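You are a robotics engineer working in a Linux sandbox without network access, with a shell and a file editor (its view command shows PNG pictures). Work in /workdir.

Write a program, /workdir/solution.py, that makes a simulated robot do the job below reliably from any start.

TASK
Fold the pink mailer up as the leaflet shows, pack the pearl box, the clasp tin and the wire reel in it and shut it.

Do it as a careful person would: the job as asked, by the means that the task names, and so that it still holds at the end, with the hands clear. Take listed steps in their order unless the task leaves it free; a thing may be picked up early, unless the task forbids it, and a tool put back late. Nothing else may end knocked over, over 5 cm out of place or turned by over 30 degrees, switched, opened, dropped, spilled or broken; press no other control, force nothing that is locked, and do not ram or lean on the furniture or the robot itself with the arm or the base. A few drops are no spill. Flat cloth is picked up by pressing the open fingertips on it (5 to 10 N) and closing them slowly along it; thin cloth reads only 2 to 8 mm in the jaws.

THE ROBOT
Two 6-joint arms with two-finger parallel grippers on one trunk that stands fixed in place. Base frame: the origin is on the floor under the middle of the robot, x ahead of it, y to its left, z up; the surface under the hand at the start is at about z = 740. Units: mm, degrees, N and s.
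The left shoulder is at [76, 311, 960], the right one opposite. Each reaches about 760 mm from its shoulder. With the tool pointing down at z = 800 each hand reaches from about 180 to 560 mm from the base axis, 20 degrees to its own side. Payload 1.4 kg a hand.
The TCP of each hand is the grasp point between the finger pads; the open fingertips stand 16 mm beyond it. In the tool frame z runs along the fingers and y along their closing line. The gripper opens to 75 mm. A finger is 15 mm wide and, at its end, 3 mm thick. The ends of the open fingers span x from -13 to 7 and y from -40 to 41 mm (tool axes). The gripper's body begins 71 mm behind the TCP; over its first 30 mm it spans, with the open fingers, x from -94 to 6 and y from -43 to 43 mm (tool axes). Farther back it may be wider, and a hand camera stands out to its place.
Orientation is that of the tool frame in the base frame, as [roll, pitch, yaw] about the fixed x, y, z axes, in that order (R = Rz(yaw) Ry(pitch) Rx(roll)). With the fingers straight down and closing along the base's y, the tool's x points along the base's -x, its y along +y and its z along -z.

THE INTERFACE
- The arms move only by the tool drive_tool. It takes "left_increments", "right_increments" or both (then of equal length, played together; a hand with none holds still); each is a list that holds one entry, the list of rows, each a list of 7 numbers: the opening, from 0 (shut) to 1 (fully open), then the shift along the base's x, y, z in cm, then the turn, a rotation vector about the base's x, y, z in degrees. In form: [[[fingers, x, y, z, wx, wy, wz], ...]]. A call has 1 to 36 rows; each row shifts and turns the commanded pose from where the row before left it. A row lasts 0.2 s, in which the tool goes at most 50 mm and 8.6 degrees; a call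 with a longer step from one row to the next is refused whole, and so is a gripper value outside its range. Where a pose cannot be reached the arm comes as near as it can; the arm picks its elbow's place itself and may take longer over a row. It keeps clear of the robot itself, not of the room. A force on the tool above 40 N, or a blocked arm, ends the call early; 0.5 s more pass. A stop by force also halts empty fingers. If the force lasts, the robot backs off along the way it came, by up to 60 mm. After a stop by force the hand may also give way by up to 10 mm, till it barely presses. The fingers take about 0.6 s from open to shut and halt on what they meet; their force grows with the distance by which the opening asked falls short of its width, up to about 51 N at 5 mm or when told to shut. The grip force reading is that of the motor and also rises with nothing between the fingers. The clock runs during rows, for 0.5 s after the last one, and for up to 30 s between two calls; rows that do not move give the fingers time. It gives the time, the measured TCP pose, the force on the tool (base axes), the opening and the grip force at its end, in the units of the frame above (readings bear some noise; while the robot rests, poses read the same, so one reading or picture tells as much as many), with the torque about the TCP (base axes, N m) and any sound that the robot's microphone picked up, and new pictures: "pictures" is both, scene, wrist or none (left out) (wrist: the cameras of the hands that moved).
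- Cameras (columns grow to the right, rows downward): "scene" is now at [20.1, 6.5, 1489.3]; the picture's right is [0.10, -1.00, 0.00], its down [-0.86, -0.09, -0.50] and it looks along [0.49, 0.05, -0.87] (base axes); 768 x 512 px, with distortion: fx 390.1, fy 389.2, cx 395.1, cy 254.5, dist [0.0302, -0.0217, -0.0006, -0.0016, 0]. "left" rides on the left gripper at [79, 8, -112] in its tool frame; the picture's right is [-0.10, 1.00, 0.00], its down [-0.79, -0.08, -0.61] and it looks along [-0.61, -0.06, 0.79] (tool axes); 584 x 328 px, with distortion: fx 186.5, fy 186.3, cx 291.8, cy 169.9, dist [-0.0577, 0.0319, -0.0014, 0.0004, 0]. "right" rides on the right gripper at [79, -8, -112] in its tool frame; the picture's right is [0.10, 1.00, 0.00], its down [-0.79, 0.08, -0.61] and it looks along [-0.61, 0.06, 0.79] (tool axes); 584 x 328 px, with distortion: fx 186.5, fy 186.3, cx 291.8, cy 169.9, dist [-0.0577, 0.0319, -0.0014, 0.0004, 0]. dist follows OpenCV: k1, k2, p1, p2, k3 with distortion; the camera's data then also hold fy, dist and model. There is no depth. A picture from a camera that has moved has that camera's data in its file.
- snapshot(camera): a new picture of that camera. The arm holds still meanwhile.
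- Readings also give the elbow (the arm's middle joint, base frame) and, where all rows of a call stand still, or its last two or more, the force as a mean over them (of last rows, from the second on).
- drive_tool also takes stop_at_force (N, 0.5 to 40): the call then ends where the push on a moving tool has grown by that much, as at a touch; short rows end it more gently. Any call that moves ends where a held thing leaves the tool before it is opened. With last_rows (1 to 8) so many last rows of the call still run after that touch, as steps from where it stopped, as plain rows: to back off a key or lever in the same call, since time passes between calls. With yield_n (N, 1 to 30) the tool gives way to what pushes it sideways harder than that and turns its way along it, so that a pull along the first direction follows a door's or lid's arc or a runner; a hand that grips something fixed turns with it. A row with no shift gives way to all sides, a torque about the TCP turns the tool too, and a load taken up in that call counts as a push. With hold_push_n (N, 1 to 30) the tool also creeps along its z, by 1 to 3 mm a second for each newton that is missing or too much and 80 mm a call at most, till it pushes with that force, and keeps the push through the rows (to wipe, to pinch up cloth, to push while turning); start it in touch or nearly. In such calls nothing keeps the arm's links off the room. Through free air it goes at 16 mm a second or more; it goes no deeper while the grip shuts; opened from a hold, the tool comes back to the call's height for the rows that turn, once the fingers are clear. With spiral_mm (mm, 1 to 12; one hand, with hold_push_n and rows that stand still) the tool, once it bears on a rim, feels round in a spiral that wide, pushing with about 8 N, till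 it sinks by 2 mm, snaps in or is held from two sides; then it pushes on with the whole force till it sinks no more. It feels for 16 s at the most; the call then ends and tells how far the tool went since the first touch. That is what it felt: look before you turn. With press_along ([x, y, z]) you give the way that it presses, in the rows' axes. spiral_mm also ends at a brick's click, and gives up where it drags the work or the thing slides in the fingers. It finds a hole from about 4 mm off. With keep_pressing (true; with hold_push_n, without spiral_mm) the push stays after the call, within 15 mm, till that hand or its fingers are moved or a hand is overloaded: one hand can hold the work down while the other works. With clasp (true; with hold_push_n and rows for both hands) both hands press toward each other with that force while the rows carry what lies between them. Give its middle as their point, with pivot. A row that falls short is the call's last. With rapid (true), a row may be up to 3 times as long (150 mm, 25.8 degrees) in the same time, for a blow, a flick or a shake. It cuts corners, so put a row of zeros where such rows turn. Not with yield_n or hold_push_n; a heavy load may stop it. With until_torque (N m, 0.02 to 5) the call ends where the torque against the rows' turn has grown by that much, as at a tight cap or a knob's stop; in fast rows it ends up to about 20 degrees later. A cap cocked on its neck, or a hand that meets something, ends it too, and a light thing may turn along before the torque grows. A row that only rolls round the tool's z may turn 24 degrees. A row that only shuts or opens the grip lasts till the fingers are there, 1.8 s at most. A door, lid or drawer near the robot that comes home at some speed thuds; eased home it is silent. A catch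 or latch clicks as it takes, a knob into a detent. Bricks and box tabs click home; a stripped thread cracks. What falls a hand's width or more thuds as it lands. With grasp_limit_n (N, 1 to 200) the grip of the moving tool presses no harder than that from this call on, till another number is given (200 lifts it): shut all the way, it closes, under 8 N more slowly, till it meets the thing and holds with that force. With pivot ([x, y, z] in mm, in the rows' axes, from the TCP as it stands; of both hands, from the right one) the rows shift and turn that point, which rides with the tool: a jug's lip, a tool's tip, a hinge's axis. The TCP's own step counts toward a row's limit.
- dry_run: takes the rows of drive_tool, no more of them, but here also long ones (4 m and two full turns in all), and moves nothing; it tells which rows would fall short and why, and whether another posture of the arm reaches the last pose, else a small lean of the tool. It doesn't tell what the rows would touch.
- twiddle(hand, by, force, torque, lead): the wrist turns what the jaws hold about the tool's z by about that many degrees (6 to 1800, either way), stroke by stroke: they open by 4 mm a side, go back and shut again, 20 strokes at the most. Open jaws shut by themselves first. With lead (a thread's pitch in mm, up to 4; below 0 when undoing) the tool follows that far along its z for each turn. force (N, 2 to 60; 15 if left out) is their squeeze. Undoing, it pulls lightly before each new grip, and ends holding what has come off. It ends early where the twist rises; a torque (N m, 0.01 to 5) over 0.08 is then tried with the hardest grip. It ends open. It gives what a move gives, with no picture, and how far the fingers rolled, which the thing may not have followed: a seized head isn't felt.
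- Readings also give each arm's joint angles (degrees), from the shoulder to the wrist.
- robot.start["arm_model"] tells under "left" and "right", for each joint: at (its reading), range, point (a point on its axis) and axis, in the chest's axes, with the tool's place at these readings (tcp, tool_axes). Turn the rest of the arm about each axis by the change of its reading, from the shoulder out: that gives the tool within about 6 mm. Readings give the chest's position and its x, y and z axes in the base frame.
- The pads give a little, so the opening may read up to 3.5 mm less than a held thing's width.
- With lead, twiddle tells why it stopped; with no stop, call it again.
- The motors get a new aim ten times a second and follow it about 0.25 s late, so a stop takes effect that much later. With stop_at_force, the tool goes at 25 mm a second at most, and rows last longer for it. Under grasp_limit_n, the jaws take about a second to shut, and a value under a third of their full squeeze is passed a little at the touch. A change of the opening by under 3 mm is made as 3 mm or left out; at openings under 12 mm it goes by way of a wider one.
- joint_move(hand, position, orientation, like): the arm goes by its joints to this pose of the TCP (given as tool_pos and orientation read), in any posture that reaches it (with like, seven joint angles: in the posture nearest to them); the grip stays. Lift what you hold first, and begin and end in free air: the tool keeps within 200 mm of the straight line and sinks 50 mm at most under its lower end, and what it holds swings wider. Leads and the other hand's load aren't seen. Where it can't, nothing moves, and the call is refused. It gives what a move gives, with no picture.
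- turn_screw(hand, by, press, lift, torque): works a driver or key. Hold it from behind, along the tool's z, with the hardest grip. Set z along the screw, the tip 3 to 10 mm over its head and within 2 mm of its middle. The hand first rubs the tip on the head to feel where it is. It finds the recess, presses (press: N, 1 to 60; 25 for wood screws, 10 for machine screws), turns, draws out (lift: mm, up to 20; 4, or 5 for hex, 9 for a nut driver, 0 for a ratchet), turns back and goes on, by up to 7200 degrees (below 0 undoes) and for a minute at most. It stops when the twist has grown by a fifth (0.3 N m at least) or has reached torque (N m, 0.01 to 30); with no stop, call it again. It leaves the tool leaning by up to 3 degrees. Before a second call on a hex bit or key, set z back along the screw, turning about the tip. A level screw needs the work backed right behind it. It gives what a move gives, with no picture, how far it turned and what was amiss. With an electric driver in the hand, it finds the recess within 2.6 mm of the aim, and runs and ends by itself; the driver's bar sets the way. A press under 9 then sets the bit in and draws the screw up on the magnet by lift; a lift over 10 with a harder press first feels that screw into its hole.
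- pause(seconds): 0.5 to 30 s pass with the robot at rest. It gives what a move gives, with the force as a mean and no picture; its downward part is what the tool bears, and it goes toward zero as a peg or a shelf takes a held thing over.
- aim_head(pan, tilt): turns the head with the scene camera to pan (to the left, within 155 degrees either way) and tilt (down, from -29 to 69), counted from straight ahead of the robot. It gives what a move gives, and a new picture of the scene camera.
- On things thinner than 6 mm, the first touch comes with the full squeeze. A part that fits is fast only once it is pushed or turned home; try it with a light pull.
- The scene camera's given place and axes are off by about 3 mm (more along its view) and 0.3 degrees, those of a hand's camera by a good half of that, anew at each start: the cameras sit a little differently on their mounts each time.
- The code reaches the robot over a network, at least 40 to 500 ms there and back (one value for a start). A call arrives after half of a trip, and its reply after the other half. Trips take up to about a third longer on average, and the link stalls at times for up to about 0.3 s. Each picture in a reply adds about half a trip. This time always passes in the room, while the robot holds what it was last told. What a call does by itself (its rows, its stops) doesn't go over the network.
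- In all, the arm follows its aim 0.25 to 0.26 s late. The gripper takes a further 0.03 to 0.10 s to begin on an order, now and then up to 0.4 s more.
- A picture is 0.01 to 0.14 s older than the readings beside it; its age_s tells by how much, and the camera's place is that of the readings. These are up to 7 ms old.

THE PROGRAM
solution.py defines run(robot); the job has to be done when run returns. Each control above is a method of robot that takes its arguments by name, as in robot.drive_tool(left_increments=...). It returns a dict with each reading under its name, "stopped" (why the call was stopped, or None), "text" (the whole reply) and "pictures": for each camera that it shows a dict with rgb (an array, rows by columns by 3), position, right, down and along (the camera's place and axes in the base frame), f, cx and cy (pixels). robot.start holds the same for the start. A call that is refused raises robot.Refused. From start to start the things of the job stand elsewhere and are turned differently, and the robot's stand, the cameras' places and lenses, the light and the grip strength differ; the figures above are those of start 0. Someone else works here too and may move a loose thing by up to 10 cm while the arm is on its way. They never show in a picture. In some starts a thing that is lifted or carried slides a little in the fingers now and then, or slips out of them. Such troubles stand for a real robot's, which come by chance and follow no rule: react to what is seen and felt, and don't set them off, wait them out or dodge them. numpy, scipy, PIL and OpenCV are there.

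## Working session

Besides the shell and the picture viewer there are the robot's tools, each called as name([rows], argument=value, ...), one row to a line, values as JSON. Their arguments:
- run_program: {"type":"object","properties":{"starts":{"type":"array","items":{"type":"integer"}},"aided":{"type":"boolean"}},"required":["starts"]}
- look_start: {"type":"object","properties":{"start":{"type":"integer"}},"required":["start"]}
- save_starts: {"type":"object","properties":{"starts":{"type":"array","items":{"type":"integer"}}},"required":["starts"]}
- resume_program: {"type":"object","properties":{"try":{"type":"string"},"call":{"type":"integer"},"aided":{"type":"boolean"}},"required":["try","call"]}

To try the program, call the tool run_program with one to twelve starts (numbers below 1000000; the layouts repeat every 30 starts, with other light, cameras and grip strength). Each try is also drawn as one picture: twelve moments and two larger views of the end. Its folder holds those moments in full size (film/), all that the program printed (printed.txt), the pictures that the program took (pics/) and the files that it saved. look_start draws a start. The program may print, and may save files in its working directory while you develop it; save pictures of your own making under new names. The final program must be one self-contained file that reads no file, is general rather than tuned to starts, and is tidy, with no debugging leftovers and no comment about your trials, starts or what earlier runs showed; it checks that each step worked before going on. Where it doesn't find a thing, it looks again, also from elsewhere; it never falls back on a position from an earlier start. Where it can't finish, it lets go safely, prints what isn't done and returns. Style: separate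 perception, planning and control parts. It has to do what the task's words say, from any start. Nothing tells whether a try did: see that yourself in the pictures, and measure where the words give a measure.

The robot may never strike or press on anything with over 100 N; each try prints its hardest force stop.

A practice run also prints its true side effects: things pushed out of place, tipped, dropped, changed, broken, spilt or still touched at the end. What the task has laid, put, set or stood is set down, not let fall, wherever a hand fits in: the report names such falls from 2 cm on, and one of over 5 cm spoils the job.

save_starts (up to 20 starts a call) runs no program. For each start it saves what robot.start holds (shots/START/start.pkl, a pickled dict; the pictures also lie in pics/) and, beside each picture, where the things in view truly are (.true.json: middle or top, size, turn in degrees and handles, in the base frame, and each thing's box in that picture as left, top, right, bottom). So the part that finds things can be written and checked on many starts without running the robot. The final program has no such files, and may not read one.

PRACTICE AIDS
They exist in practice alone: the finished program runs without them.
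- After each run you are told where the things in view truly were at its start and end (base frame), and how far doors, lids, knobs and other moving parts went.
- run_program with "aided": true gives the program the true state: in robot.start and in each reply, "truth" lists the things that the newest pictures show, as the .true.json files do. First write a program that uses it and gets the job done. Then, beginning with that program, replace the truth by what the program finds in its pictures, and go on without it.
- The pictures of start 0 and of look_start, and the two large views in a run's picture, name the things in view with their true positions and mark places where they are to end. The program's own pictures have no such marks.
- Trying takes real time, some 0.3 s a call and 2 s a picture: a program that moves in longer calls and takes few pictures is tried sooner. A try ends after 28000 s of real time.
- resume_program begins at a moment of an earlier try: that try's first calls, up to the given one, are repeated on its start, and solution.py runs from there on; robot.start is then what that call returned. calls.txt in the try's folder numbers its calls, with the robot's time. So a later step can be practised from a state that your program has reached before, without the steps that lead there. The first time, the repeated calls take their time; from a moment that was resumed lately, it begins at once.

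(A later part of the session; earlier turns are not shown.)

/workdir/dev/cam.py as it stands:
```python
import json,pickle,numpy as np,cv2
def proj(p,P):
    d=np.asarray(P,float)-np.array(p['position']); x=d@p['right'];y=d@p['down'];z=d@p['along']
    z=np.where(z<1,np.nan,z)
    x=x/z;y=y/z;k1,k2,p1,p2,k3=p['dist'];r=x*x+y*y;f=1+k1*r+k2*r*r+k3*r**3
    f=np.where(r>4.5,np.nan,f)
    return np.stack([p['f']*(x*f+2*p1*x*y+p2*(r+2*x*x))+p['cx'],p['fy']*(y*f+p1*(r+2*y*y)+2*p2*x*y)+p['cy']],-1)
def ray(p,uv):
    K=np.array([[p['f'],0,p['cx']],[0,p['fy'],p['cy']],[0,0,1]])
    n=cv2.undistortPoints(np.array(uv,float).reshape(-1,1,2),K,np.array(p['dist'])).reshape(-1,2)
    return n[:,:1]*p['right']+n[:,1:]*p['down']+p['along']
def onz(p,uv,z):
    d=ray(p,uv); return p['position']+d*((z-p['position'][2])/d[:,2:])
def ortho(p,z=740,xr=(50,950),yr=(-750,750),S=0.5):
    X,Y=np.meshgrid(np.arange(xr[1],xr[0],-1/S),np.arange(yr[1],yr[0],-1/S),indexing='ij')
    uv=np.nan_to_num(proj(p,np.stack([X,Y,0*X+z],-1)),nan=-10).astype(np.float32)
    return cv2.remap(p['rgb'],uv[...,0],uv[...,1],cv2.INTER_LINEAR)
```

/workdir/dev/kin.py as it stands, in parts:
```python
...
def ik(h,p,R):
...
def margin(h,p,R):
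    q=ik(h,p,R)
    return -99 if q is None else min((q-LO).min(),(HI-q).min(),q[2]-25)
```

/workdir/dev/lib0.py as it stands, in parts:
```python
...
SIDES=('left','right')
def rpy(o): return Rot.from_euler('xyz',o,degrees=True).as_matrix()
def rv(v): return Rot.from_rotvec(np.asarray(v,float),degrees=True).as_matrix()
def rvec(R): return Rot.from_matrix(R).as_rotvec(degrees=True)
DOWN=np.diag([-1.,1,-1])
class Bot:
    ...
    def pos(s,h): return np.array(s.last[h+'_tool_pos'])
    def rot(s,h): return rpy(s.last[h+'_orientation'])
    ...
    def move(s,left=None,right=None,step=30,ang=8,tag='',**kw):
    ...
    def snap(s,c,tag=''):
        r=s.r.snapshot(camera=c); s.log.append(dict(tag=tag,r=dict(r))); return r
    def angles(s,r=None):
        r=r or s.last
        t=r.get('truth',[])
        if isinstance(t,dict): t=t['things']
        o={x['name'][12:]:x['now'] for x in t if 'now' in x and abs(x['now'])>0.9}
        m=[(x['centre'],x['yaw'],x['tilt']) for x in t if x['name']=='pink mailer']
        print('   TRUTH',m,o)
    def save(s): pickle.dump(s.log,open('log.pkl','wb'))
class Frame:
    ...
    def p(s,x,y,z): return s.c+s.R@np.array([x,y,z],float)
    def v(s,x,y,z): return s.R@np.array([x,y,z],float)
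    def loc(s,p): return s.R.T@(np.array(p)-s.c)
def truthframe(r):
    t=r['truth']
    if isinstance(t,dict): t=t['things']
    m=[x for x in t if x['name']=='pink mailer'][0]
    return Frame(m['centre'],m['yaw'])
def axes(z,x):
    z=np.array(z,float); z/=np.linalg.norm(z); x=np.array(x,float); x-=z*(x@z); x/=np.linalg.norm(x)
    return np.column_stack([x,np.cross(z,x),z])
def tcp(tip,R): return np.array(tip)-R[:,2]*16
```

View /workdir/pics/t.png

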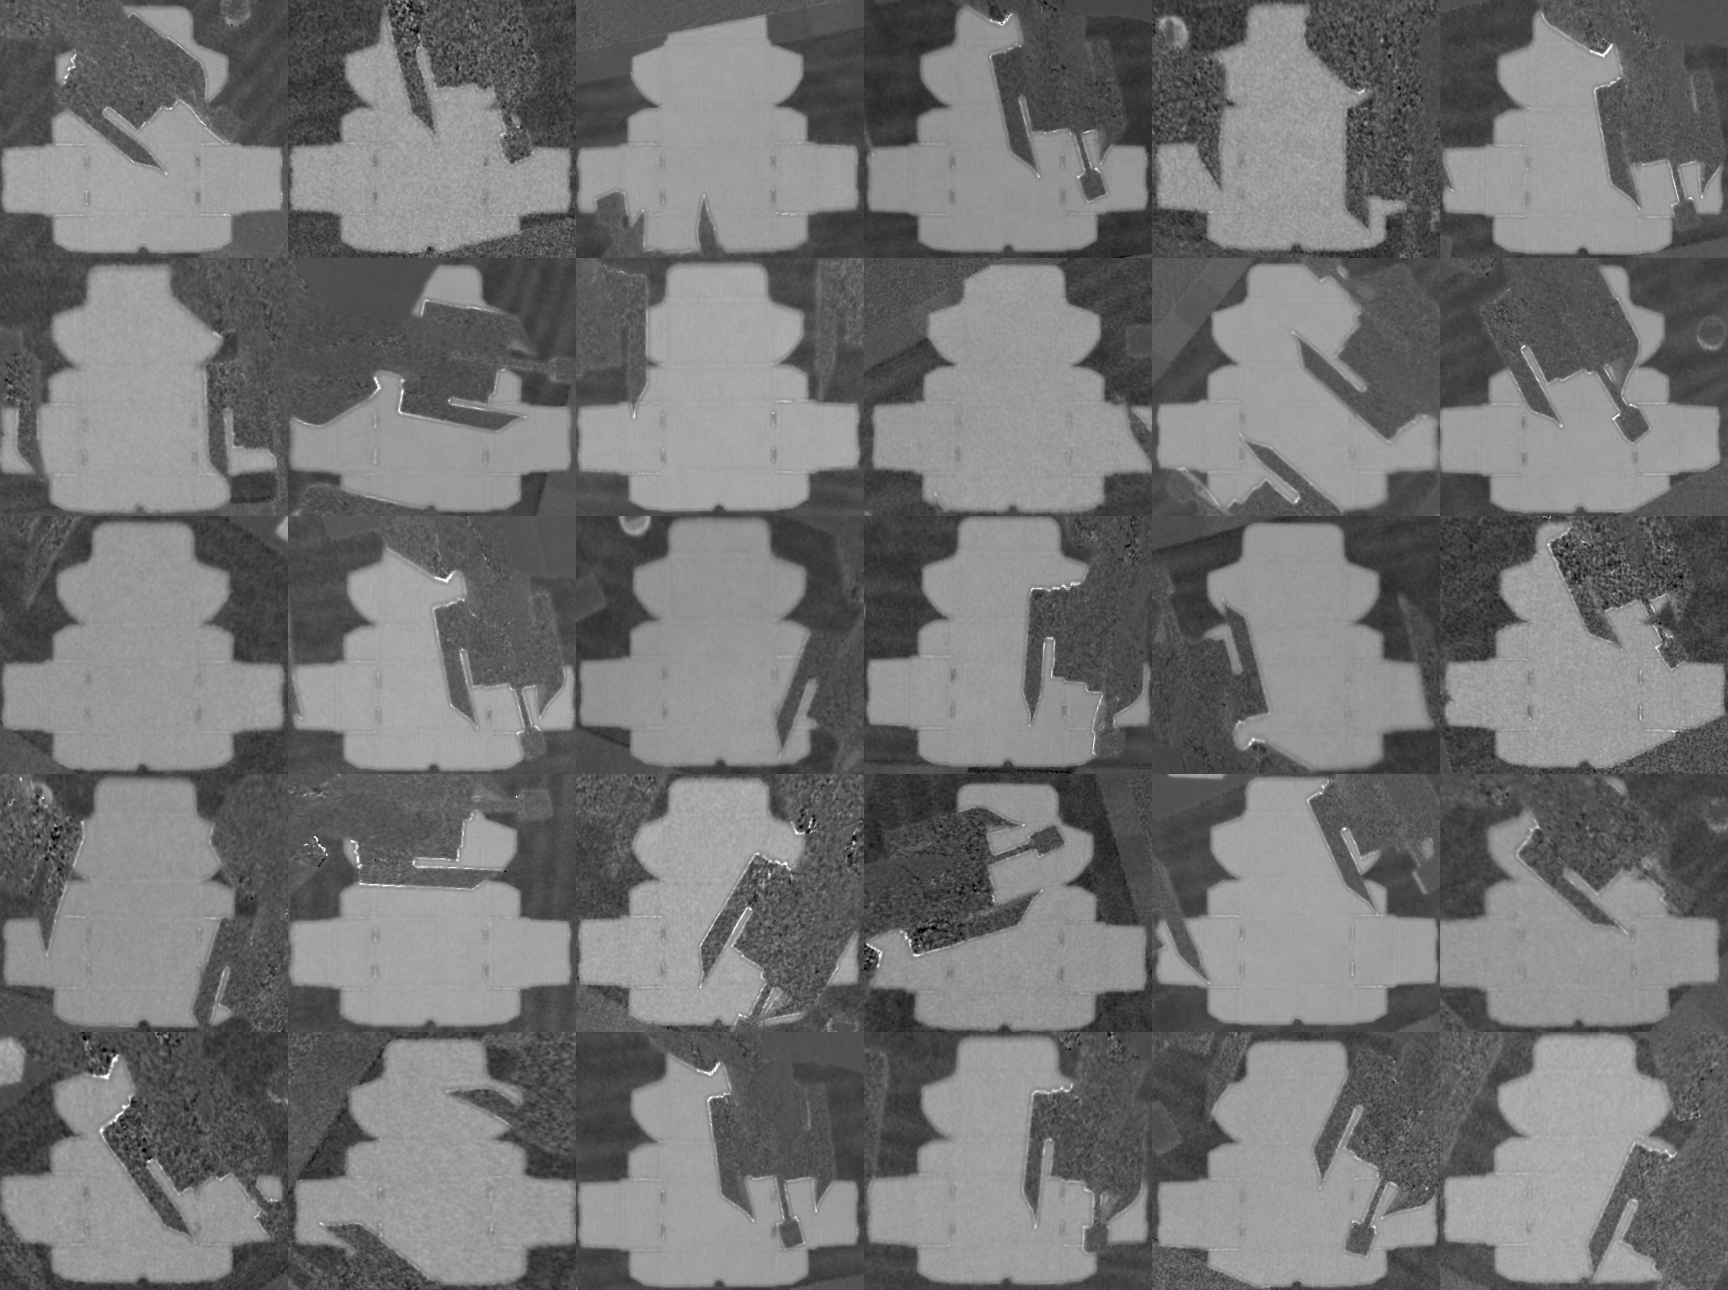

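```bash
cd /workdir; cat > dev/e3.py <<'E'
def run(robot):
    b=Bot(robot)
    try:
        M=truthframe(robot.start)
        b.move(left=[((300,420,950),DOWN,0)],right=[((350,-250,900),DOWN,0)],pictures='scene')
        h='right'
        base=axes(M.v(0,0,-1),M.v(1,-0.6,0))
        for (x,y,z) in [(0,0,120),(130,-70,60),(130,90,60),(200,0,60),(-20,-90,60),(110,160,80)]:
            b.move(right=[(tcp(M.p(x,y,z),base),base)],pictures='wrist',tag='view')
        for ax,an in [(0,0),(0,15),(0,30),(0,45),(0,-15),(0,-30),(0,-45),(1,-15),(1,-30),(1,-42),(1,15),(1,30)]:
            R=base@rv(np.eye(3)[ax]*an)
            P=M.p(40,0,0)
            if margin(h,tcp(P,R),R)<2: print('skip',ax,an); continue
            b.move(right=[(tcp(P+[0,0,40],R),R)])
            b.move(right=[(tcp(P+[0,0,-4],R),R)],step=8,pictures='wrist',tag=f'touch {ax} {an}')
            b.move(right=[(tcp(P+[0,0,40],R),R)])
    finally: b.save()
E
cat dev/lib0.py dev/kin.py dev/e3.py > solution.py
```

```text
(no output)
```

run_program(starts=[8], aided=true)

```text
start 8: the program ran to its end; ended at 62 s after 37 calls; force stops 0; side effects: none; picture: runs/009_start8/film.png
truly, at the start (base frame, mm): pink mailer middle [394.0, -21.0, 741.0], turned -88.0 degrees; pearl box middle [666.0, 266.0, 748.0], turned 91.0 degrees; pink mailer inside top [398.0, -21.0, 743.0], turned -88.0 degrees; clasp tin middle [423.0, 296.0, 748.0], turned 148.0 degrees; wire reel middle [491.0, -398.0, 748.0], turned 29.0 degrees; pink mailer right wall top middle [400.0, -186.0, 741.0], turned to 0.0 degrees (shut 90.0, open 0.0); pink mailer right outer wall middle [399.0, -151.0, 741.0], turned to -0.0 degrees (shut 90.0, open 0.0); pink mailer right front ear middle [312.0, -144.0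, 741.0], turned to -0.0 degrees (shut 90.0, open 0.0); pink mailer right inner wall middle [402.0, -220.0, 741.0], turned to 0.0 degrees (shut 90.0, open 0.0); pink mailer left front ear middle [303.0, 95.0, 741.0], turned to -0.0 degrees (shut 90.0, open 0.0); pink mailer left outer wall middle [389.0, 109.0, 741.0], turned to -0.0 degrees (shut 90.0, open 0.0); pink mailer left wall top middle [387.0, 144.0, 741.0], turned to 0.0 degrees (shut 90.0, open 0.0); pink mailer right back ear middle [485.0, -138.0, 741.0], turned to 0.0 degrees (shut 90.0, open 0.0); pink mailer left inner wall middle [386.0, 178.0, 741.0], turned to 0.0 degrees (shut 90.0, open 0.0); pink mailer front wall middle [306.0, -25.0, 741.0], turned to 0.0 degrees (shut 90.0, open 0.0); pink mailer left back ear middle [476.0, 102.0, 741.0], turned to 0.0 degrees (shut 90.0, open 0.0)
truly, at the end (base frame, mm): pink mailer middle [407.0, -11.0, 742.0], turned -88.0 degrees; pearl box middle [666.0, 266.0, 748.0], turned 91.0 degrees; pink mailer inside top [411.0, -11.0, 743.0], turned -88.0 degrees; clasp tin middle [423.0, 296.0, 748.0], turned 148.0 degrees; wire reel middle [491.0, -398.0, 748.0], turned 29.0 degrees; pink mailer front wall middle [319.0, -14.0, 742.0], turned to 0.1 degrees (shut 90.0, open 0.0); pink mailer right front ear middle [325.0, -134.0, 742.0], turned to 0.0 degrees (shut 90.0, open 0.0); pink mailer right outer wall middle [412.0, -141.0, 742.0], turned to 0.0 degrees (shut 90.0, open 0.0); pink mailer right wall top middle [413.0, -176.0, 742.0], turned to -0.0 degrees (shut 90.0, open 0.0); pink mailer back wall middle [495.0, -8.0, 742.0], turned to -0.0 degrees (shut 90.0, open 0.0); pink mailer left front ear middle [316.0, 106.0, 742.0], turned to 0.0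 degrees (shut 90.0, open 0.0); pink mailer right back ear middle [498.0, -128.0, 742.0], turned to 0.0 degrees (shut 90.0, open 0.0); pink mailer right inner wall middle [414.0, -210.0, 742.0], turned to -0.0 degrees (shut 90.0, open 0.0); pink mailer left outer wall middle [402.0, 119.0, 742.0], turned to 0.1 degrees (shut 90.0, open 0.0); pink mailer left wall top middle [401.0, 154.0, 742.0], turned to 0.0 degrees (shut 90.0, open 0.0); pink mailer left back ear middle [489.0, 112.0, 742.0], turned to 0.0 degrees (shut 90.0, open 0.0)
truly, parts that move: pink mailer right wall top turns from 90 (shut) to 0 (open) degrees: 0 at the start, 0 to 0 on the way, -0 at the end; pink mailer right outer wall turns from 90 (shut) to 0 (open) degrees: -0 at the start, -0 to -0 on the way, 0 at the end; pink mailer right front ear turns from 90 (shut) to 0 (open) degrees: -0 at the start, -0 to -0 on the way, 0 at the end; pink mailer right inner wall turns from 90 (shut) to 0 (open) degrees: 0 at the start, 0 to 0 on the way, -0 at the end; pink mailer left front ear turns from 90 (shut) to 0 (open) degrees: -0 at the start, -0 to -0 on the way, 0 at the end; pink mailer left outer wall turns from 90 (shut) to 0 (open) degrees: -0 at the start, -0 to 0.1 on the way, 0.1 at the end; pink mailer left wall top turns from 90 (shut) to 0 (open) degrees: 0 at the start, 0 to 0 on the way, 0 at the end; pink mailer right back ear turns from 90 (shut) to 0 (open) degrees: 0 at the start, 0 to 0 on the way, 0 at the end
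 45 t=32.3 right cmd [385.5 -55.5 747.3] err [-50.   20.7  11.8] rerr [-1.  -1.2  0.5] F [-2.1 -1.9  5.6] gap 0.0 stop None
 t=33.5 right cmd [385.5 -55.5 791.3] err [-50.3  21.3  -3.1] rerr [-0.6 -0.9  0.4] F [-0.4  0.3 -1.5] gap 0.0 stop None
 t=36.0 right cmd [399.  -63.  795.5] err [-49.9  21.5  -2.4] rerr [ 0.2 -0.9  0.1] F [-2.2 -0.2  0.1] gap 0.0 stop None
touch 0 -15 t=37.9 right cmd [399.  -63.  751.5] err [-49.   23.    7.7] rerr [ 0.  -0.6 -0. ] F [ 1.2 -0.1  3.4] gap 0.0 stop None
 t=39.1 right cmd [399.  -63.  795.5] err [-52.   19.8  -8.8] rerr [-0.4  0.  -0. ] F [ 2.2  1.3 -0.6] gap 0.0 stop None
 t=40.2 right cmd [402.4 -64.8 793.9] err [-49.6  22.3  -3.8] rerr [ 0.  -0.8 -0. ] F [-3.2 -2.  -0.6] gap 0.0 stop None
touch 0 -30 t=42.1 right cmd [402.4 -64.8 749.9] err [-50.   22.1   7. ] rerr [-0.2 -0.6 -0. ] F [-1.8 -0.5  2.6] gap 0.0 stop None
 t=43.3 right cmd [402.4 -64.8 793.9] err [-52.7  21.5  -6.6] rerr [-0.4 -0.3  0.1] F [ 4.4  1.9 -0.6] gap 0.0 stop None
skip 0 -45
 t=45.0 right cmd [393.4 -64.6 795.5] err [-50.8  20.6  -5.9] rerr [0.1 0.3 0. ] F [ 3.4  3.4 -2. ] gap 0.0 stop None
touch 1 -15 t=46.9 right cmd [393.4 -64.6 751.5] err [-49.5  22.2  11.9] rerr [ 0.5 -0.2 -0. ] F [-2.1 -3.2  9. ] gap 0.0 stop None
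 t=48.0 right cmd [393.4 -64.6 795.5] err [-51.8  19.4  -7.5] rerr [ 0.1  0.3 -0.1] F [ 0.   0.6 -1.9] gap 0.0 stop None
 t=49.1 right cmd [391.5 -68.  793.9] err [-50.5  21.1  -4.9] rerr [-0.4  0.1 -0.4] F [ 3.   1.1 -1.1] gap 0.0 stop None
touch 1 -30 t=51.0 right cmd [391.5 -68.  749.9] err [-49.2  21.6  15.8] rerr [ 0.2 -0.3 -0.5] F [-5.7 -5.  13.7] gap 0.0 stop None
 t=52.2 right cmd [391.5 -68.  793.9] err [-53.   19.9  -7.6] rerr [-0.4  0.5 -0.3] F [ 0.5 -1.2 -2.4] gap 0.0 stop None
 t=53.3 right cmd [390.2 -70.3 791.9] err [-50.5  20.5  -5.5] rerr [-0.5 -0.  -0.2] F [ 1.3  0.5 -1.5] gap 0.0 stop None
touch 1 -42 t=55.2 right cmd [390.2 -70.3 747.9] err [-37.2  34.3  19.9] rerr [ 3.5 -3.8  0.1] F [-4.6 -2.6 10. ] gap 0.0 stop None
 t=56.5 right cmd [390.2 -70.3 791.9] err [-50.2  21.2  -3.8] rerr [ 0.2 -0.1 -0.2] F [0.5 1.5 0.3] gap 0.0 stop None
 t=58.8 right cmd [397.4 -57.4 795.5] err [-50.2  20.5  -1.1] rerr [ 0.8 -0.3  0.2] F [-4.8 -4.7 -0.1] gap 0.0 stop None
touch 1 15 t=60.6 right cmd [397.4 -57.4 751.5] err [-51.4  21.5   9.1] rerr [ 0.7 -0.3  0.1] F [-0.4 -1.4  4.9] gap 0.0 stop None
 t=61.8 right cmd [397.4 -57.4 795.5] err [-52.4  19.7  -8. ] rerr [0.1 0.3 0.1] F [ 0.2 -0.6 -0.3] gap 0.0 stop None
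skip 1 30
```

```bash
cd /workdir; cat > dev/model.py <<'E'
import numpy as np, cv2
from scipy.spatial.transform import Rotation as Rot
def _mirror(p): return p+[(-x,y) for x,y in p[::-1]]
def _panels():
    notch=[(11.5*np.sin(a),-119.5+11.5*np.cos(a)) for a in np.linspace(0.2,np.pi/2,4)]
    corner=[(63+20*np.cos(a),266+20*np.sin(a)) for a in np.linspace(0,np.pi/2,5)]
    P={'base':(None,None,None,_mirror([(98.2,-56.5),(98.2,56.5)])),
       'front':('base',(0,-56.5),(-1,0),_mirror(notch+[(95,-119.5),(95,-56.5)])),
       'back':('base',(0,56.5),(1,0),_mirror([(95,56.5),(95,119.5)])),
       'lid':('back',(0,119.5),(1,0),_mirror([(87,119.5),(87,229)])),
       'tuck':('lid',(0,229),(1,0),_mirror([(83,229)]+corner))}
    side={'front_ear':('front',95,[(95,-118),(124,-118),(147,-104),(147,-62),(143,-58.5),(95,-58.5)]),
          'back_ear':('back',95,[(95,58.5),(143,58.5),(147,62),(147,104),(124,118),(95,118)]),
          'outer':('base',98.2,[(98.2,-57.5),(161.2,-57.5),(161.2,57.5),(98.2,57.5)]),
          'top':('outer',161.2,[(161.2,-57.5),(168.1,-54),(168.1,54),(161.2,57.5)]),
          'inner':('top',168.1,[(168.1,-54),(230,-52),(230,52),(168.1,54)]),
          'wing':('lid',87,[(87,122),(100,126),(114,136),(127,152),(137,173),(138,207),(87,224)])}
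    for s,t in ((1,'R'),(-1,'L')):
        for n,(par,x,poly) in side.items():
            P[n+t]=(par+t if par in side else par,(s*x,0),(0,-s),[(s*a,b) for a,b in poly[::s]])
    return {n:(a,b,c,np.array(d,float)) for n,(a,b,c,d) in P.items()}
PANELS=_panels()
def frames(pose,ang):
    """pose=(R,t) of mid-plane of base; returns dict name->(R,t)"""
    F={}
    for n,(par,pt,ax,_) in PANELS.items():
        if par is None: F[n]=pose; continue
        R,t=F[par]; Q=Rot.from_rotvec(np.radians(ang.get(n,0))*np.array([*ax,0.])).as_matrix(); p=np.array([*pt,0.])
        F[n]=(R@Q,t+R@(p-Q@p))
    return F
E
cat > dev/t4.py <<'E'
import sys; sys.path.insert(0,'/workdir/dev')
from cam import *; from model import *; from lib0 import *
from scipy.optimize import least_squares
from scipy.ndimage import map_coordinates
def mag(im):
    f=np.log(im.astype(np.float32)+4); return f[...,0]+f[...,2]-2*f[...,1]
def outline(step=4):
    pts=[];nr=[]
    for n,(_,_,_,P) in PANELS.items():
        for a,b in zip(P,np.roll(P,-1,0)):
            L=np.linalg.norm(b-a); k=max(1,int(L/step)); t=(b-a)/L; o=np.array([t[1],-t[0]])
            for s in (np.arange(k)+.5)/k:
                p=a+(b-a)*s
                if not any(cv2.pointPolygonTest(Q[3].astype(np.float32),tuple(map(float,p+o*d)),False)>0 for Q in PANELS.values() for d in (2,4)): pts.append(p);nr.append(o)
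    return np.array(pts),np.array(nr)
OP,ON=outline()
def moved(p,x,c):
    Q=rv(x[3:]); q=dict(p)
    for k in ('right','down','along'): q[k]=Q@p[k]
    q['position']=c+Q@(p['position']-c)+x[:3]; return q
def fitcam(p,M,c,draw=None):
    P=M.c+np.c_[OP,np.full(len(OP),3.)]@M.R.T; N=np.c_[ON,0*ON[:,0]]@M.R.T
    im=cv2.GaussianBlur(p['rgb'].astype(np.float32),(0,0),0.6); g=mag(cv2.GaussianBlur(p['rgb'].astype(np.float32),(0,0),1.2)); x=np.zeros(6)
    for rng in (25,15,8,4,3,3):
        q=moved(p,x,c); u=proj(q,P); n=proj(q,P+N*.5)-u; T=proj(q,P+np.cross(N,[0,0,1])*.5)-u
        T/=np.linalg.norm(T,axis=1)[:,None]; n=np.c_[T[:,1],-T[:,0]]*np.sign(n[:,0]*T[:,1]-n[:,1]*T[:,0])[:,None]
        ok=np.nonzero((u[:,0]>5)&(u[:,0]<g.shape[1]-5)&(u[:,1]>5)&(u[:,1]<g.shape[0]-5))[0]
        s=np.arange(-rng-5,rng+5.01,.5); U=u[ok,None]+n[ok,None]*s[None,:,None]
        G=map_coordinates(g,[U[...,1],U[...,0]],order=1,mode='nearest')
        C=np.stack([map_coordinates(im[...,k],[U[...,1],U[...,0]],order=1,mode='nearest') for k in range(3)],-1)
        I=[];D=[]
        for j in range(len(ok)):
            cr=np.nonzero((G[j,9:-10]>0.2)&(G[j,10:-9]<=0.2))[0]+9
            if not len(cr): continue
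            k=cr[np.argmin(abs(s[cr]))]
            a=C[j,k-9:k-5].mean(0);b=C[j,k+6:k+10].mean(0)
            if b[0]<1.2*b[2] or G[j,k-9:k-5].mean()<0.28: continue
            w=((C[j,k-6:k+7]-b)@(a-b))/((a-b)@(a-b)); d=np.abs(C[j,k-6:k+7]-a).sum(1)/np.abs(a-b).sum()
            e=np.nonzero(d>0.5)[0]
            if not len(e) or e[0]==0: continue
            e=e[0]; I.append(ok[j]); D.append(s[k-6+e-1]+.5*(0.5-d[e-1])/(d[e]-d[e-1]))
        I=np.array(I);Y=u[I]+n[I]*np.array(D)[:,None]
        f=lambda x: np.r_[np.nan_to_num(((proj(moved(p,x,c),P[I])-Y)*n[I]).sum(1)),x/[10,10,10,5,5,5]]
        x=least_squares(f,x,loss='cauchy',f_scale=max(.5,rng/8)).x
    r=f(x)[:-6]
    return x,len(I),np.median(abs(r)),moved(p,x,c)
if __name__=='__main__':
    L=pickle.load(open('runs/009_start8/log.pkl','rb'))
    S=3; X,Y=np.meshgrid(np.arange(-20,240,1/S),np.arange(300,-130,-1/S)); acc=0;W=0
    for l in L:
        r=l['r']
        if 'right' not in r.get('pictures',{}): continue
        p=r['pictures']['right']; M=truthframe(r); R=rpy(r['right_orientation']); c=np.array(r['right_tool_pos'])+16*R[:,2]
        x,n,e,q=fitcam(p,M,c)
        print(l['tag'].ljust(12),x,n,round(e,2),'tip z',round((c+x[:3])[2]-740,1),'F',r['right_force'][2],np.delete(r['right_joint angles'],2))
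        if l['tag']=='view':
            P=M.c+np.stack([X,Y,0*X+3],-1)@M.R.T; uv=np.nan_to_num(proj(q,P),nan=-9).astype(np.float32)
            im=cv2.remap(p['rgb'],uv[...,0],uv[...,1],cv2.INTER_CUBIC).astype(float)
            w=(im[...,0]>1.12*im[...,1])*(np.linalg.norm(P-q['position'],axis=-1)/100)**-8
            w=w*(cv2.erode((uv[...,0]>2).astype(np.uint8)*(uv[...,0]<581)*(uv[...,1]>2)*(uv[...,1]<325),np.ones((3,3))))+1e-9
            acc=acc+im*w[...,None];W=W+w
    im=(acc/W[...,None]).astype(np.uint8)[...,::-1].copy()
    for n,(_,_,_,P) in PANELS.items():
        for a,b in zip(P,np.roll(P,-1,0)):
            for t in np.linspace(0,1,int(np.linalg.norm(b-a)/2)+2): u=a+(b-a)*t; cv2.circle(im,(int(round((u[0]+20)*S)),int(round((300-u[1])*S))),0,(0,255,0),-1)
    cv2.imwrite('pics/t.png',cv2.resize(im,None,fx=1.3,fy=1.3))
E
python3 dev/t4.py
```

```text
view         [ 6.4 -9.1 -1.9 -1.7  2.8  0.9] 217 0.3 tip z 120.7 F -0.3 [ 41.4  50.6  55.   74.   89.8 -19.4]
view         [ 0.  -4.9 -0.  -1.6  2.7  0.8] 216 0.3 tip z 58.9 F -1.0 [ 32.4  26.2 111.8  42.6  90.  -28.7]
view         [ 2.4 -3.9 -1.7 -0.3  2.8  0.9] 188 0.3 tip z 60.5 F -0.7 [ 23.1  56.5  57.9  65.2  90.1 -38. ]
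view         [-0.8 -4.1  0.8 -0.4  2.9  0.8] 170 0.33 tip z 55.4 F -1.9 [ 18.2  33.7 100.9  46.1  90.2 -42.9]
view         [  7.5 -10.7   0.3  -1.9   2.5   0.9] 171 0.22 tip z 60.1 F -0.1 [51.4 41.5 86.  52.2 89.8 -9.8]
view         [-11.4 -18.1 -27.9  -3.    9.8  -6.2] 59 1.06 tip z 50.7 F 0.3 [ 26.8  75.2  17.1  80.8  90.1 -34.2]
touch 0 0    [ 4.7 -9.8 -0.3 -1.7  2.8  1. ] 133 0.17 tip z 4.4 F 5.8 [ 44.3  47.8  88.6  43.2  89.9 -16.8]
touch 0 15   [  5.4 -10.6  -2.1  -2.7   2.7   1. ] 177 0.23 tip z 4.2 F 5.6 [ 50.6  45.6  94.2  36.9 104.7 -11. ]
touch 0 30   [  6.3 -10.3  -3.1  -3.3   2.5   0.9] 171 0.26 tip z 4.1 F 6.9 [ 56.8  47.2  96.4  33.8 120.6  -5.3]
touch 0 45   [ 8.1 -9.9 -3.9 -3.9  2.3  0.4] 153 0.28 tip z 4.2 F 5.6 [ 62.2  52.2  95.4  33.5 136.5   1. ]
touch 0 -15  [  5.6 -10.7   2.1  -1.9   2.4   1.1] 74 0.14 tip z 5.8 F 3.4 [ 38.6  53.2  79.9  52.1  76.5 -23.1]
touch 0 -30  [ 5.5 -7.2  0.5 -0.4  2.2  0.2] 44 0.11 tip z 3.4 F 2.6 [ 33.6  62.2  67.4  64.9  64.1 -30.7]
touch 1 -15  [  4.2 -12.1  -2.5  -2.    2.3   1.1] 158 0.23 tip z 5.5 F 9.0 [ 42.1  35.7 109.6  20.   84.9 -18.2]
touch 1 -30  [  3.2 -11.9  -5.3  -2.2   1.8   1.5] 133 0.37 tip z 6.6 F 13.7 [ 39.5  27.8 127.4  -3.9  79.7 -18.4]
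touch 1 -42  [ 7.9 -8.9 -8.6 -2.1  1.4  0.9] 58 0.15 tip z 8.3 F 10.0 [ 37.2  28.2 139.5 -32.4  73.9 -17.9]
touch 1 15   [ 6.2 -9.4 -1.  -1.4  1.8  0.6] 104 0.2 tip z 4.1 F 4.9 [ 45.9  62.9  63.7  67.3  93.7 -14.8]
```

View /workdir/pics/t.png

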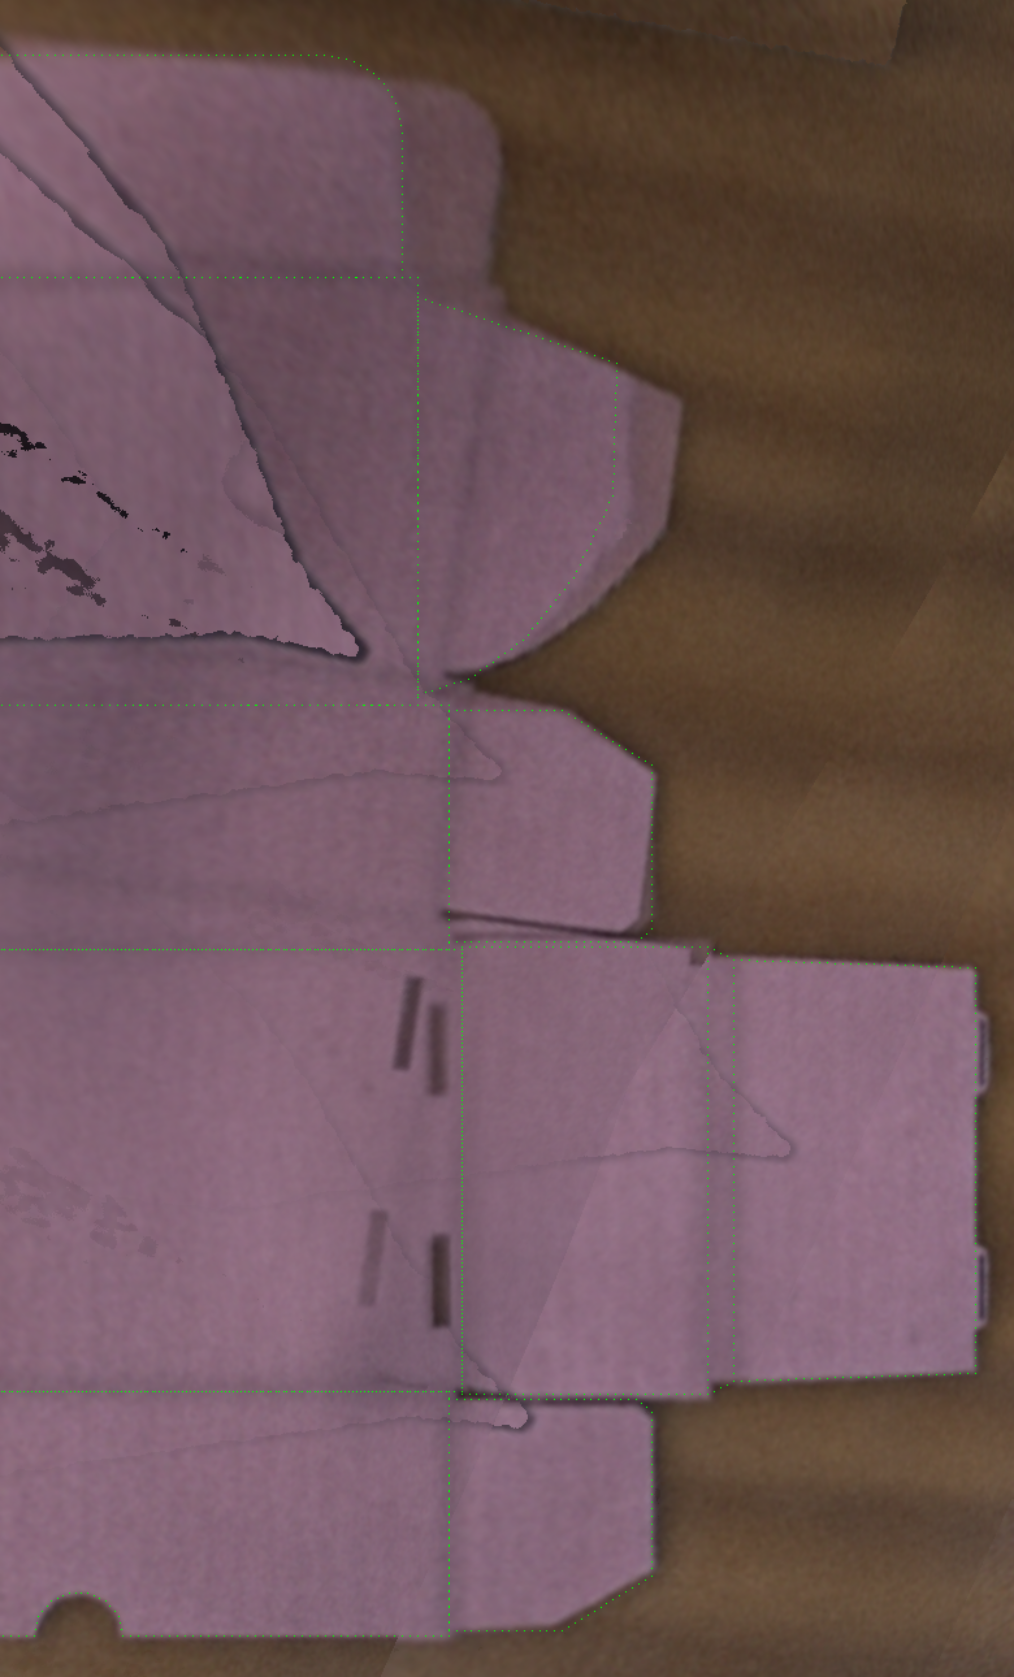

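```bash
cd /workdir; cat > dev/t5.py <<'E'
import sys; sys.path.insert(0,'/workdir/dev')
from t4 import *; from kin import *
L=pickle.load(open('runs/009_start8/log.pkl','rb'))
D=[]
for l in L:
    r=l['r']
    if 'right' not in r.get('pictures',{}): continue
    p=r['pictures']['right']; M=truthframe(r); R=rpy(r['right_orientation']); c=np.array(r['right_tool_pos'])+16*R[:,2]
    x,n,e,q=fitcam(p,M,c)
    if n>100 and e<.5: D.append((ik('right',r['right_tool_pos'],R),c+x[:3],rv(x[3:])@R,l['tag']))
def res(x):
    o=[]
    for q,c,R,_ in D:
        p,Q,_=fk('right',q+x[:6]); o.append(np.r_[p+Q@(x[6:9]+[0,0,16])-c,3*rvec(Q@R.T)])
    return np.array(o)
x=least_squares(lambda x:np.r_[res(x).ravel(),x[6:]/1.5],np.zeros(9)).x
print(x); print(res(x)/[1,1,1,3,3,3])
for q,c,R,t in D: print(t.ljust(12),ik('right',c-16*R[:,2],R)-q)
E
python3 dev/t5.py
```

```text
[-1.5  1.1 -0.6  2.4 -0.5 -2.5 -7.  -2.  -2.1]
[[-0.9 -0.8 -0.5  0.2 -0.2  0.1]
 [ 1.4 -1.6 -0.4  0.6  0.1  0.2]
 [-2.2 -5.6 -1.4 -0.4  0.1  0.1]
 [-0.4 -2.  -2.3  0.   0.1  0.2]
 [-0.7  1.8 -1.8 -0.  -0.3  0. ]
 [-0.2  0.3 -1.5  0.1 -0.3 -0. ]
 [-0.4  0.7  0.4  0.3 -0.1 -0.1]
 [-0.7  0.8  2.   0.1  0.2 -0.3]
 [-2.1  1.1  3.4 -0.   0.4 -0.3]
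 [-0.1  2.4  0.3  0.1 -0.4 -0.1]
 [ 0.7  2.   2.5  0.1 -0.3 -0.6]
 [-1.2 -0.  -0.6 -0.   1.2  0.2]]
view         [-1.4  4.7 -7.6  6.1 -0.4 -2.3]
view         [-0.6  2.3 -3.   3.8  0.  -1.4]
view         [-0.7  4.2 -7.2  5.7 -0.8 -1.7]
view         [-0.7  2.1 -3.2  4.  -0.4 -1.5]
view         [-1.9  2.3 -3.6  4.3 -0.7 -2.8]
touch 0 0    [-1.5  2.4 -4.   4.8 -0.6 -2.6]
touch 0 15   [-1.5  2.4 -3.4  4.2 -0.4 -2.6]
touch 0 30   [-1.5  2.2 -2.7  3.3 -0.3 -2.8]
touch 0 45   [-1.7  2.2 -2.5  2.6 -0.1 -3. ]
touch 1 -15  [-1.8  1.8 -2.8  4.3 -0.7 -2.8]
touch 1 -30  [-1.8  1.4 -2.1  4.1 -1.  -3.3]
touch 1 15   [-1.3  2.3 -3.4  3.2  0.2 -1.9]
```

```bash
cd /workdir; python3 - <<'E'
s=open('dev/t4.py').read()
s=s[s.index('from scipy.optimize'):s.index("if __name__")]
open('dev/flat.py','w').write(s)
E
cat > dev/lib1.py <<'E'
class Bot2(Bot):
    def __init__(s,robot):
        super().__init__(robot); s.corr={h:np.zeros(6) for h in SIDES}; s.M=truthframe(robot.start)
    def tip(s,h): return s.M.loc(s.pos(h)+16*s.rot(h)[:,2]+s.corr[h][:3])
    def look(s,h):
        r=s.snap(h); R=s.rot(h); c=s.pos(h)+16*R[:,2]
        x,n,e,q=fitcam(r['pictures'][h],s.M,c); s.corr[h]=x; print('look',h,x,n,round(e,2),'tip',s.tip(h))
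    def read(s,h,tip,R,at=(0,0,16)):
        """mailer-frame point and rotation -> read pose"""
        Q=rv(s.corr[h][3:]).T@s.M.R@R
        p=s.M.p(*tip)-s.corr[h][:3]-Q@np.array(at,float)
        if margin(h,p,Q)<0.5: print('!!! margin',h,tip,ik(h,p,Q))
        return p,Q
    def go(s,h,tip,R,g=None,at=(0,0,16),**kw):
        return s.move(**{h:[(*s.read(h,tip,R,at),g)]},**kw)
    def servo(s,h,tip,R,g=None,n=1,at=(0,0,16),lim=70,**kw):
        p,Q=s.read(h,tip,R,at)
        for i in range(n):
            k=dict(kw)
            if i<n-1: k.pop('pictures',None)
            o=s.p[h]-s.pos(h); o*=min(1,lim/np.linalg.norm(o))
            r=s.move(**{h:[(p+o,s.R[h]@s.rot(h).T@Q,g)]},**k)
        print('      tip',s.tip(h),'want',np.array(tip))
        return r
E
cat > dev/e4.py <<'E'
def run(robot):
    b=Bot2(robot)
    try:
        RH=axes((0.4,-0.25,-0.87),(-1,0,0))
        RL=axes((-0.15,0.6,-0.78),(1,0,0))
        b.move(left=[((350,330,900),DOWN,0)],right=[((350,-200,900),DOWN,0)])
        b.go('left',(-60,-35,30),RH); b.look('left')
        b.go('right',(60,-150,40),RL); b.look('right')
        b.go('left',(-60,-38,-25),RH,step=8)
        b.go('right',(60,-140,-15),RL,step=10)
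        b.servo('right',(60,-118,-15),RL,step=8,n=2,pictures='wrist'); b.angles()
        def P(a,r=60):
            t=np.radians(a); return (60,-56.5-r*np.cos(t),r*np.sin(t)-13)
        for a in (5,10,15,20,25,30,35,40,45,50,60,50,40,30,20,40,60,70,80,90,100,90,80,70,60,50):
            b.servo('right',P(a),RL,step=5,pictures='wrist',tag=f'a{a}'); b.angles()
    finally: b.save()
E
cat > dev/mk.sh <<'E'
cd /workdir/dev; cat lib0.py kin.py cam.py model.py flat.py lib1.py "$@" > ../solution.py
E
sh dev/mk.sh e4.py
```

```text
(no output)
```

run_program(starts=[6], aided=true)

```text
start 6: the program ran to its end; ended at 50 s after 35 calls; force stops 0; side effects: mailer is still touched; picture: runs/010_start6/film.png
truly, at the start (base frame, mm): pink mailer middle [442.0, 131.0, 741.0], turned -94.0 degrees; pearl box middle [610.0, 354.0, 748.0], turned 77.0 degrees; pink mailer inside top [446.0, 130.0, 743.0], turned -94.0 degrees; clasp tin middle [655.0, 447.0, 748.0], turned 164.0 degrees; wire reel middle [646.0, -354.0, 748.0], turned 41.0 degrees; pink mailer left front ear middle [364.0, 256.0, 741.0], turned to -0.0 degrees (shut 90.0, open 0.0); pink mailer right front ear middle [347.0, 17.0, 741.0], turned to -0.0 degrees (shut 90.0, open 0.0); pink mailer front wall middle [354.0, 137.0, 741.0], turned to -0.0 degrees (shut 90.0, open 0.0); pink mailer left outer wall middle [451.0, 260.0, 741.0], turned to -0.0 degrees (shut 90.0, open 0.0); pink mailer left wall top middle [453.0, 295.0, 741.0], turned to 0.0 degrees (shut 90.0, open 0.0); pink mailer right inner wall middle [428.0, -68.0, 741.0], turned to 0.0 degrees (shut 90.0, open 0.0); pink mailer right wall top middle [431.0, -34.0, 741.0], turned to 0.0 degrees (shut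 90.0, open 0.0); pink mailer right outer wall middle [433.0, 1.0, 741.0], turned to -0.0 degrees (shut 90.0, open 0.0); pink mailer left inner wall middle [456.0, 329.0, 741.0], turned to 0.0 degrees (shut 90.0, open 0.0); pink mailer left back ear middle [537.0, 244.0, 741.0], turned to 0.0 degrees (shut 90.0, open 0.0); pink mailer right back ear middle [520.0, 5.0, 741.0], turned to 0.0 degrees (shut 90.0, open 0.0)
truly, at the end (base frame, mm): pink mailer middle [456.0, 135.0, 741.0], turned -87.0 degrees; pearl box middle [610.0, 354.0, 748.0], turned 77.0 degrees; pink mailer inside top [460.0, 135.0, 743.0], turned -87.0 degrees; wire reel middle [646.0, -354.0, 748.0], turned 41.0 degrees; pink mailer front wall middle [370.0, 129.0, 751.0], turned to 18.6 degrees (shut 90.0, open 0.0); pink mailer left outer wall middle [448.0, 264.0, 742.0], turned to 0.6 degrees (shut 90.0, open 0.0); pink mailer left front ear middle [364.0, 249.0, 751.0], turned to 0.0 degrees (shut 90.0, open 0.0); pink mailer right front ear middle [378.0, 10.0, 751.0], turned to -0.0 degrees (shut 90.0, open 0.0); pink mailer left wall top middle [446.0, 299.0, 742.0], turned to -0.0 degrees (shut 90.0, open 0.0); pink mailer left back ear middle [535.0, 259.0, 742.0], turned to 1.2 degrees (shut 90.0, open 0.0); pink mailer back wall middle [544.0, 140.0, 742.0], turned to -0.0 degrees (shut 90.0, open 0.0); pink mailer left inner wall middle [444.0, 333.0, 742.0], turned to -0.0 degrees (shut 90.0, open 0.0); pink mailer right outer wall middle [464.0, 5.0, 742.0], turned to 0.0 degrees (shut 90.0, open 0.0); pink mailer right wall top middle [466.0, -30.0, 742.0], turned to 0.0 degrees (shut 90.0, open 0.0); pink mailer right inner wall middle [468.0, -64.0, 742.0], turned to 0.0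 degrees (shut 90.0, open 0.0); pink mailer left lid wing middle [624.0, 255.0, 742.0], turned to 1.1 degrees (shut 90.0, open 0.0)
truly, parts that move: pink mailer left front ear turns from 90 (shut) to 0 (open) degrees: -0 at the start, -0 to -0 on the way, 0 at the end; pink mailer right front ear turns from 90 (shut) to 0 (open) degrees: -0 at the start, -0 to -0 on the way, -0 at the end; pink mailer front wall turns from 90 (shut) to 0 (open) degrees: -0 at the start, -0 to 43.2 on the way, 18.6 at the end; pink mailer left outer wall turns from 90 (shut) to 0 (open) degrees: -0 at the start, -0 to 1.4 on the way, 0.6 at the end; pink mailer left wall top turns from 90 (shut) to 0 (open) degrees: 0 at the start, 0 to 0 on the way, -0 at the end; pink mailer right inner wall turns from 90 (shut) to 0 (open) degrees: 0 at the start, 0 to 0 on the way, 0 at the end; pink mailer right wall top turns from 90 (shut) to 0 (open) degrees: 0 at the start, 0 to 0 on the way, 0 at the end; pink mailer right outer wall turns from 90 (shut) to 0 (open) degrees: -0 at the start, -0 to -0 on the way, 0 at the end
 60.  -88.   39.9] want [ 60.  -86.5  39. ]
   TRUTH [([456.0, 135.0, 741.0], -87.0, 0)] {'front wall': 18.6, 'left back ear': 1.2}
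a70 t=40.1 right cmd [358.2  81.4 802.6] err [-2.4 -0.6 -1. ] rerr [-0.2 -0.3 -0.2] F [0.1 0.2 0.7] gap 0.0 stop None
      tip [ 59.3 -76.4  45.2] want [ 60.  -77.   43.4]
   TRUTH [([456.0, 135.0, 741.0], -87.0, 0)] {'front wall': 18.6, 'left back ear': 1.2}
a80 t=41.2 right cmd [367.6  80.1 803.5] err [-1.9 -0.4  1.7] rerr [ 0.1 -0.1  0.1] F [ 1.3  3.4 -0.6] gap 0.0 stop None
      tip [ 59.7 -66.5  48.7] want [ 60.  -66.9  46.1]
   TRUTH [([456.0, 135.0, 741.0], -87.0, 0)] {'front wall': 18.6, 'left back ear': 1.2}
a90 t=42.4 right cmd [377.5  79.2 801.7] err [-0.9 -0.7  3.3] rerr [ 0.2 -0.1  0.2] F [-1.5 -5.3  1. ] gap 0.0 stop None
      tip [ 60.2 -55.5  48.6] want [ 60.  -56.5  47. ]
   TRUTH [([456.0, 135.0, 741.0], -87.0, 0)] {'front wall': 18.6, 'left back ear': 1.2}
a100 t=43.5 right cmd [386.9  78.7 799.2] err [-1.8 -0.   3.5] rerr [ 0.3 -0.2  0.2] F [-0.6 -0.6  0.2] gap 0.0 stop None
      tip [ 59.4 -47.   46.3] want [ 60.  -46.1  46.1]
   TRUTH [([456.0, 135.0, 741.0], -87.0, 0)] {'front wall': 18.6, 'left back ear': 1.2}
a90 t=44.6 right cmd [377.4  78.8 800. ] err [ 0.2 -0.5  0.9] rerr [-0.1  0.3 -0. ] F [ 1.3  1.9 -1.2] gap 0.0 stop None
      tip [ 60.5 -54.6  44.4] want [ 60.  -56.5  47. ]
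   TRUTH [([456.0, 135.0, 741.0], -87.0, 0)] {'front wall': 18.6, 'left back ear': 1.2}
a80 t=45.9 right cmd [365.1  80.  801.6] err [-1.3 -0.9 -2.6] rerr [-0.5  0.4  0.1] F [-0.3  0.4 -0.2] gap 0.0 stop None
      tip [ 60.6 -68.3  42.5] want [ 60.  -66.9  46.1]
   TRUTH [([456.0, 135.0, 741.0], -87.0, 0)] {'front wall': 18.6, 'left back ear': 1.2}
a70 t=47.0 right cmd [356.4  81.1 802.4] err [-0.6 -0.1 -2. ] rerr [-0.6  0.5  0.4] F [ 1.8  3.6 -1.4] gap 0.0 stop None
      tip [ 59.1 -76.5  44. ] want [ 60.  -77.   43.4]
   TRUTH [([456.0, 135.0, 741.0], -87.0, 0)] {'front wall': 18.6, 'left back ear': 1.2}
a60 t=48.2 right cmd [346.3  81.  797.4] err [ 0.2  0.4 -0.9] rerr [-0.6  0.6  0.4] F [ 1.5  3.7 -0.6] gap 0.0 stop None
      tip [ 59.4 -85.7  40.1] want [ 60.  -86.5  39. ]
   TRUTH [([456.0, 135.0, 741.0], -87.0, 0)] {'front wall': 18.6, 'left back ear': 1.2}
a50 t=49.5 right cmd [336.9  81.  790.3] err [0.5 0.7 1.5] rerr [-0.3  0.5  0.4] F [0.  0.6 0.9] gap 0.0 stop None
      tip [ 59.7 -94.8  35.4] want [ 60.  -95.1  33. ]
   TRUTH [([456.0, 135.0, 741.0], -87.0, 0)] {'front wall': 18.6, 'left back ear': 1.2}
```

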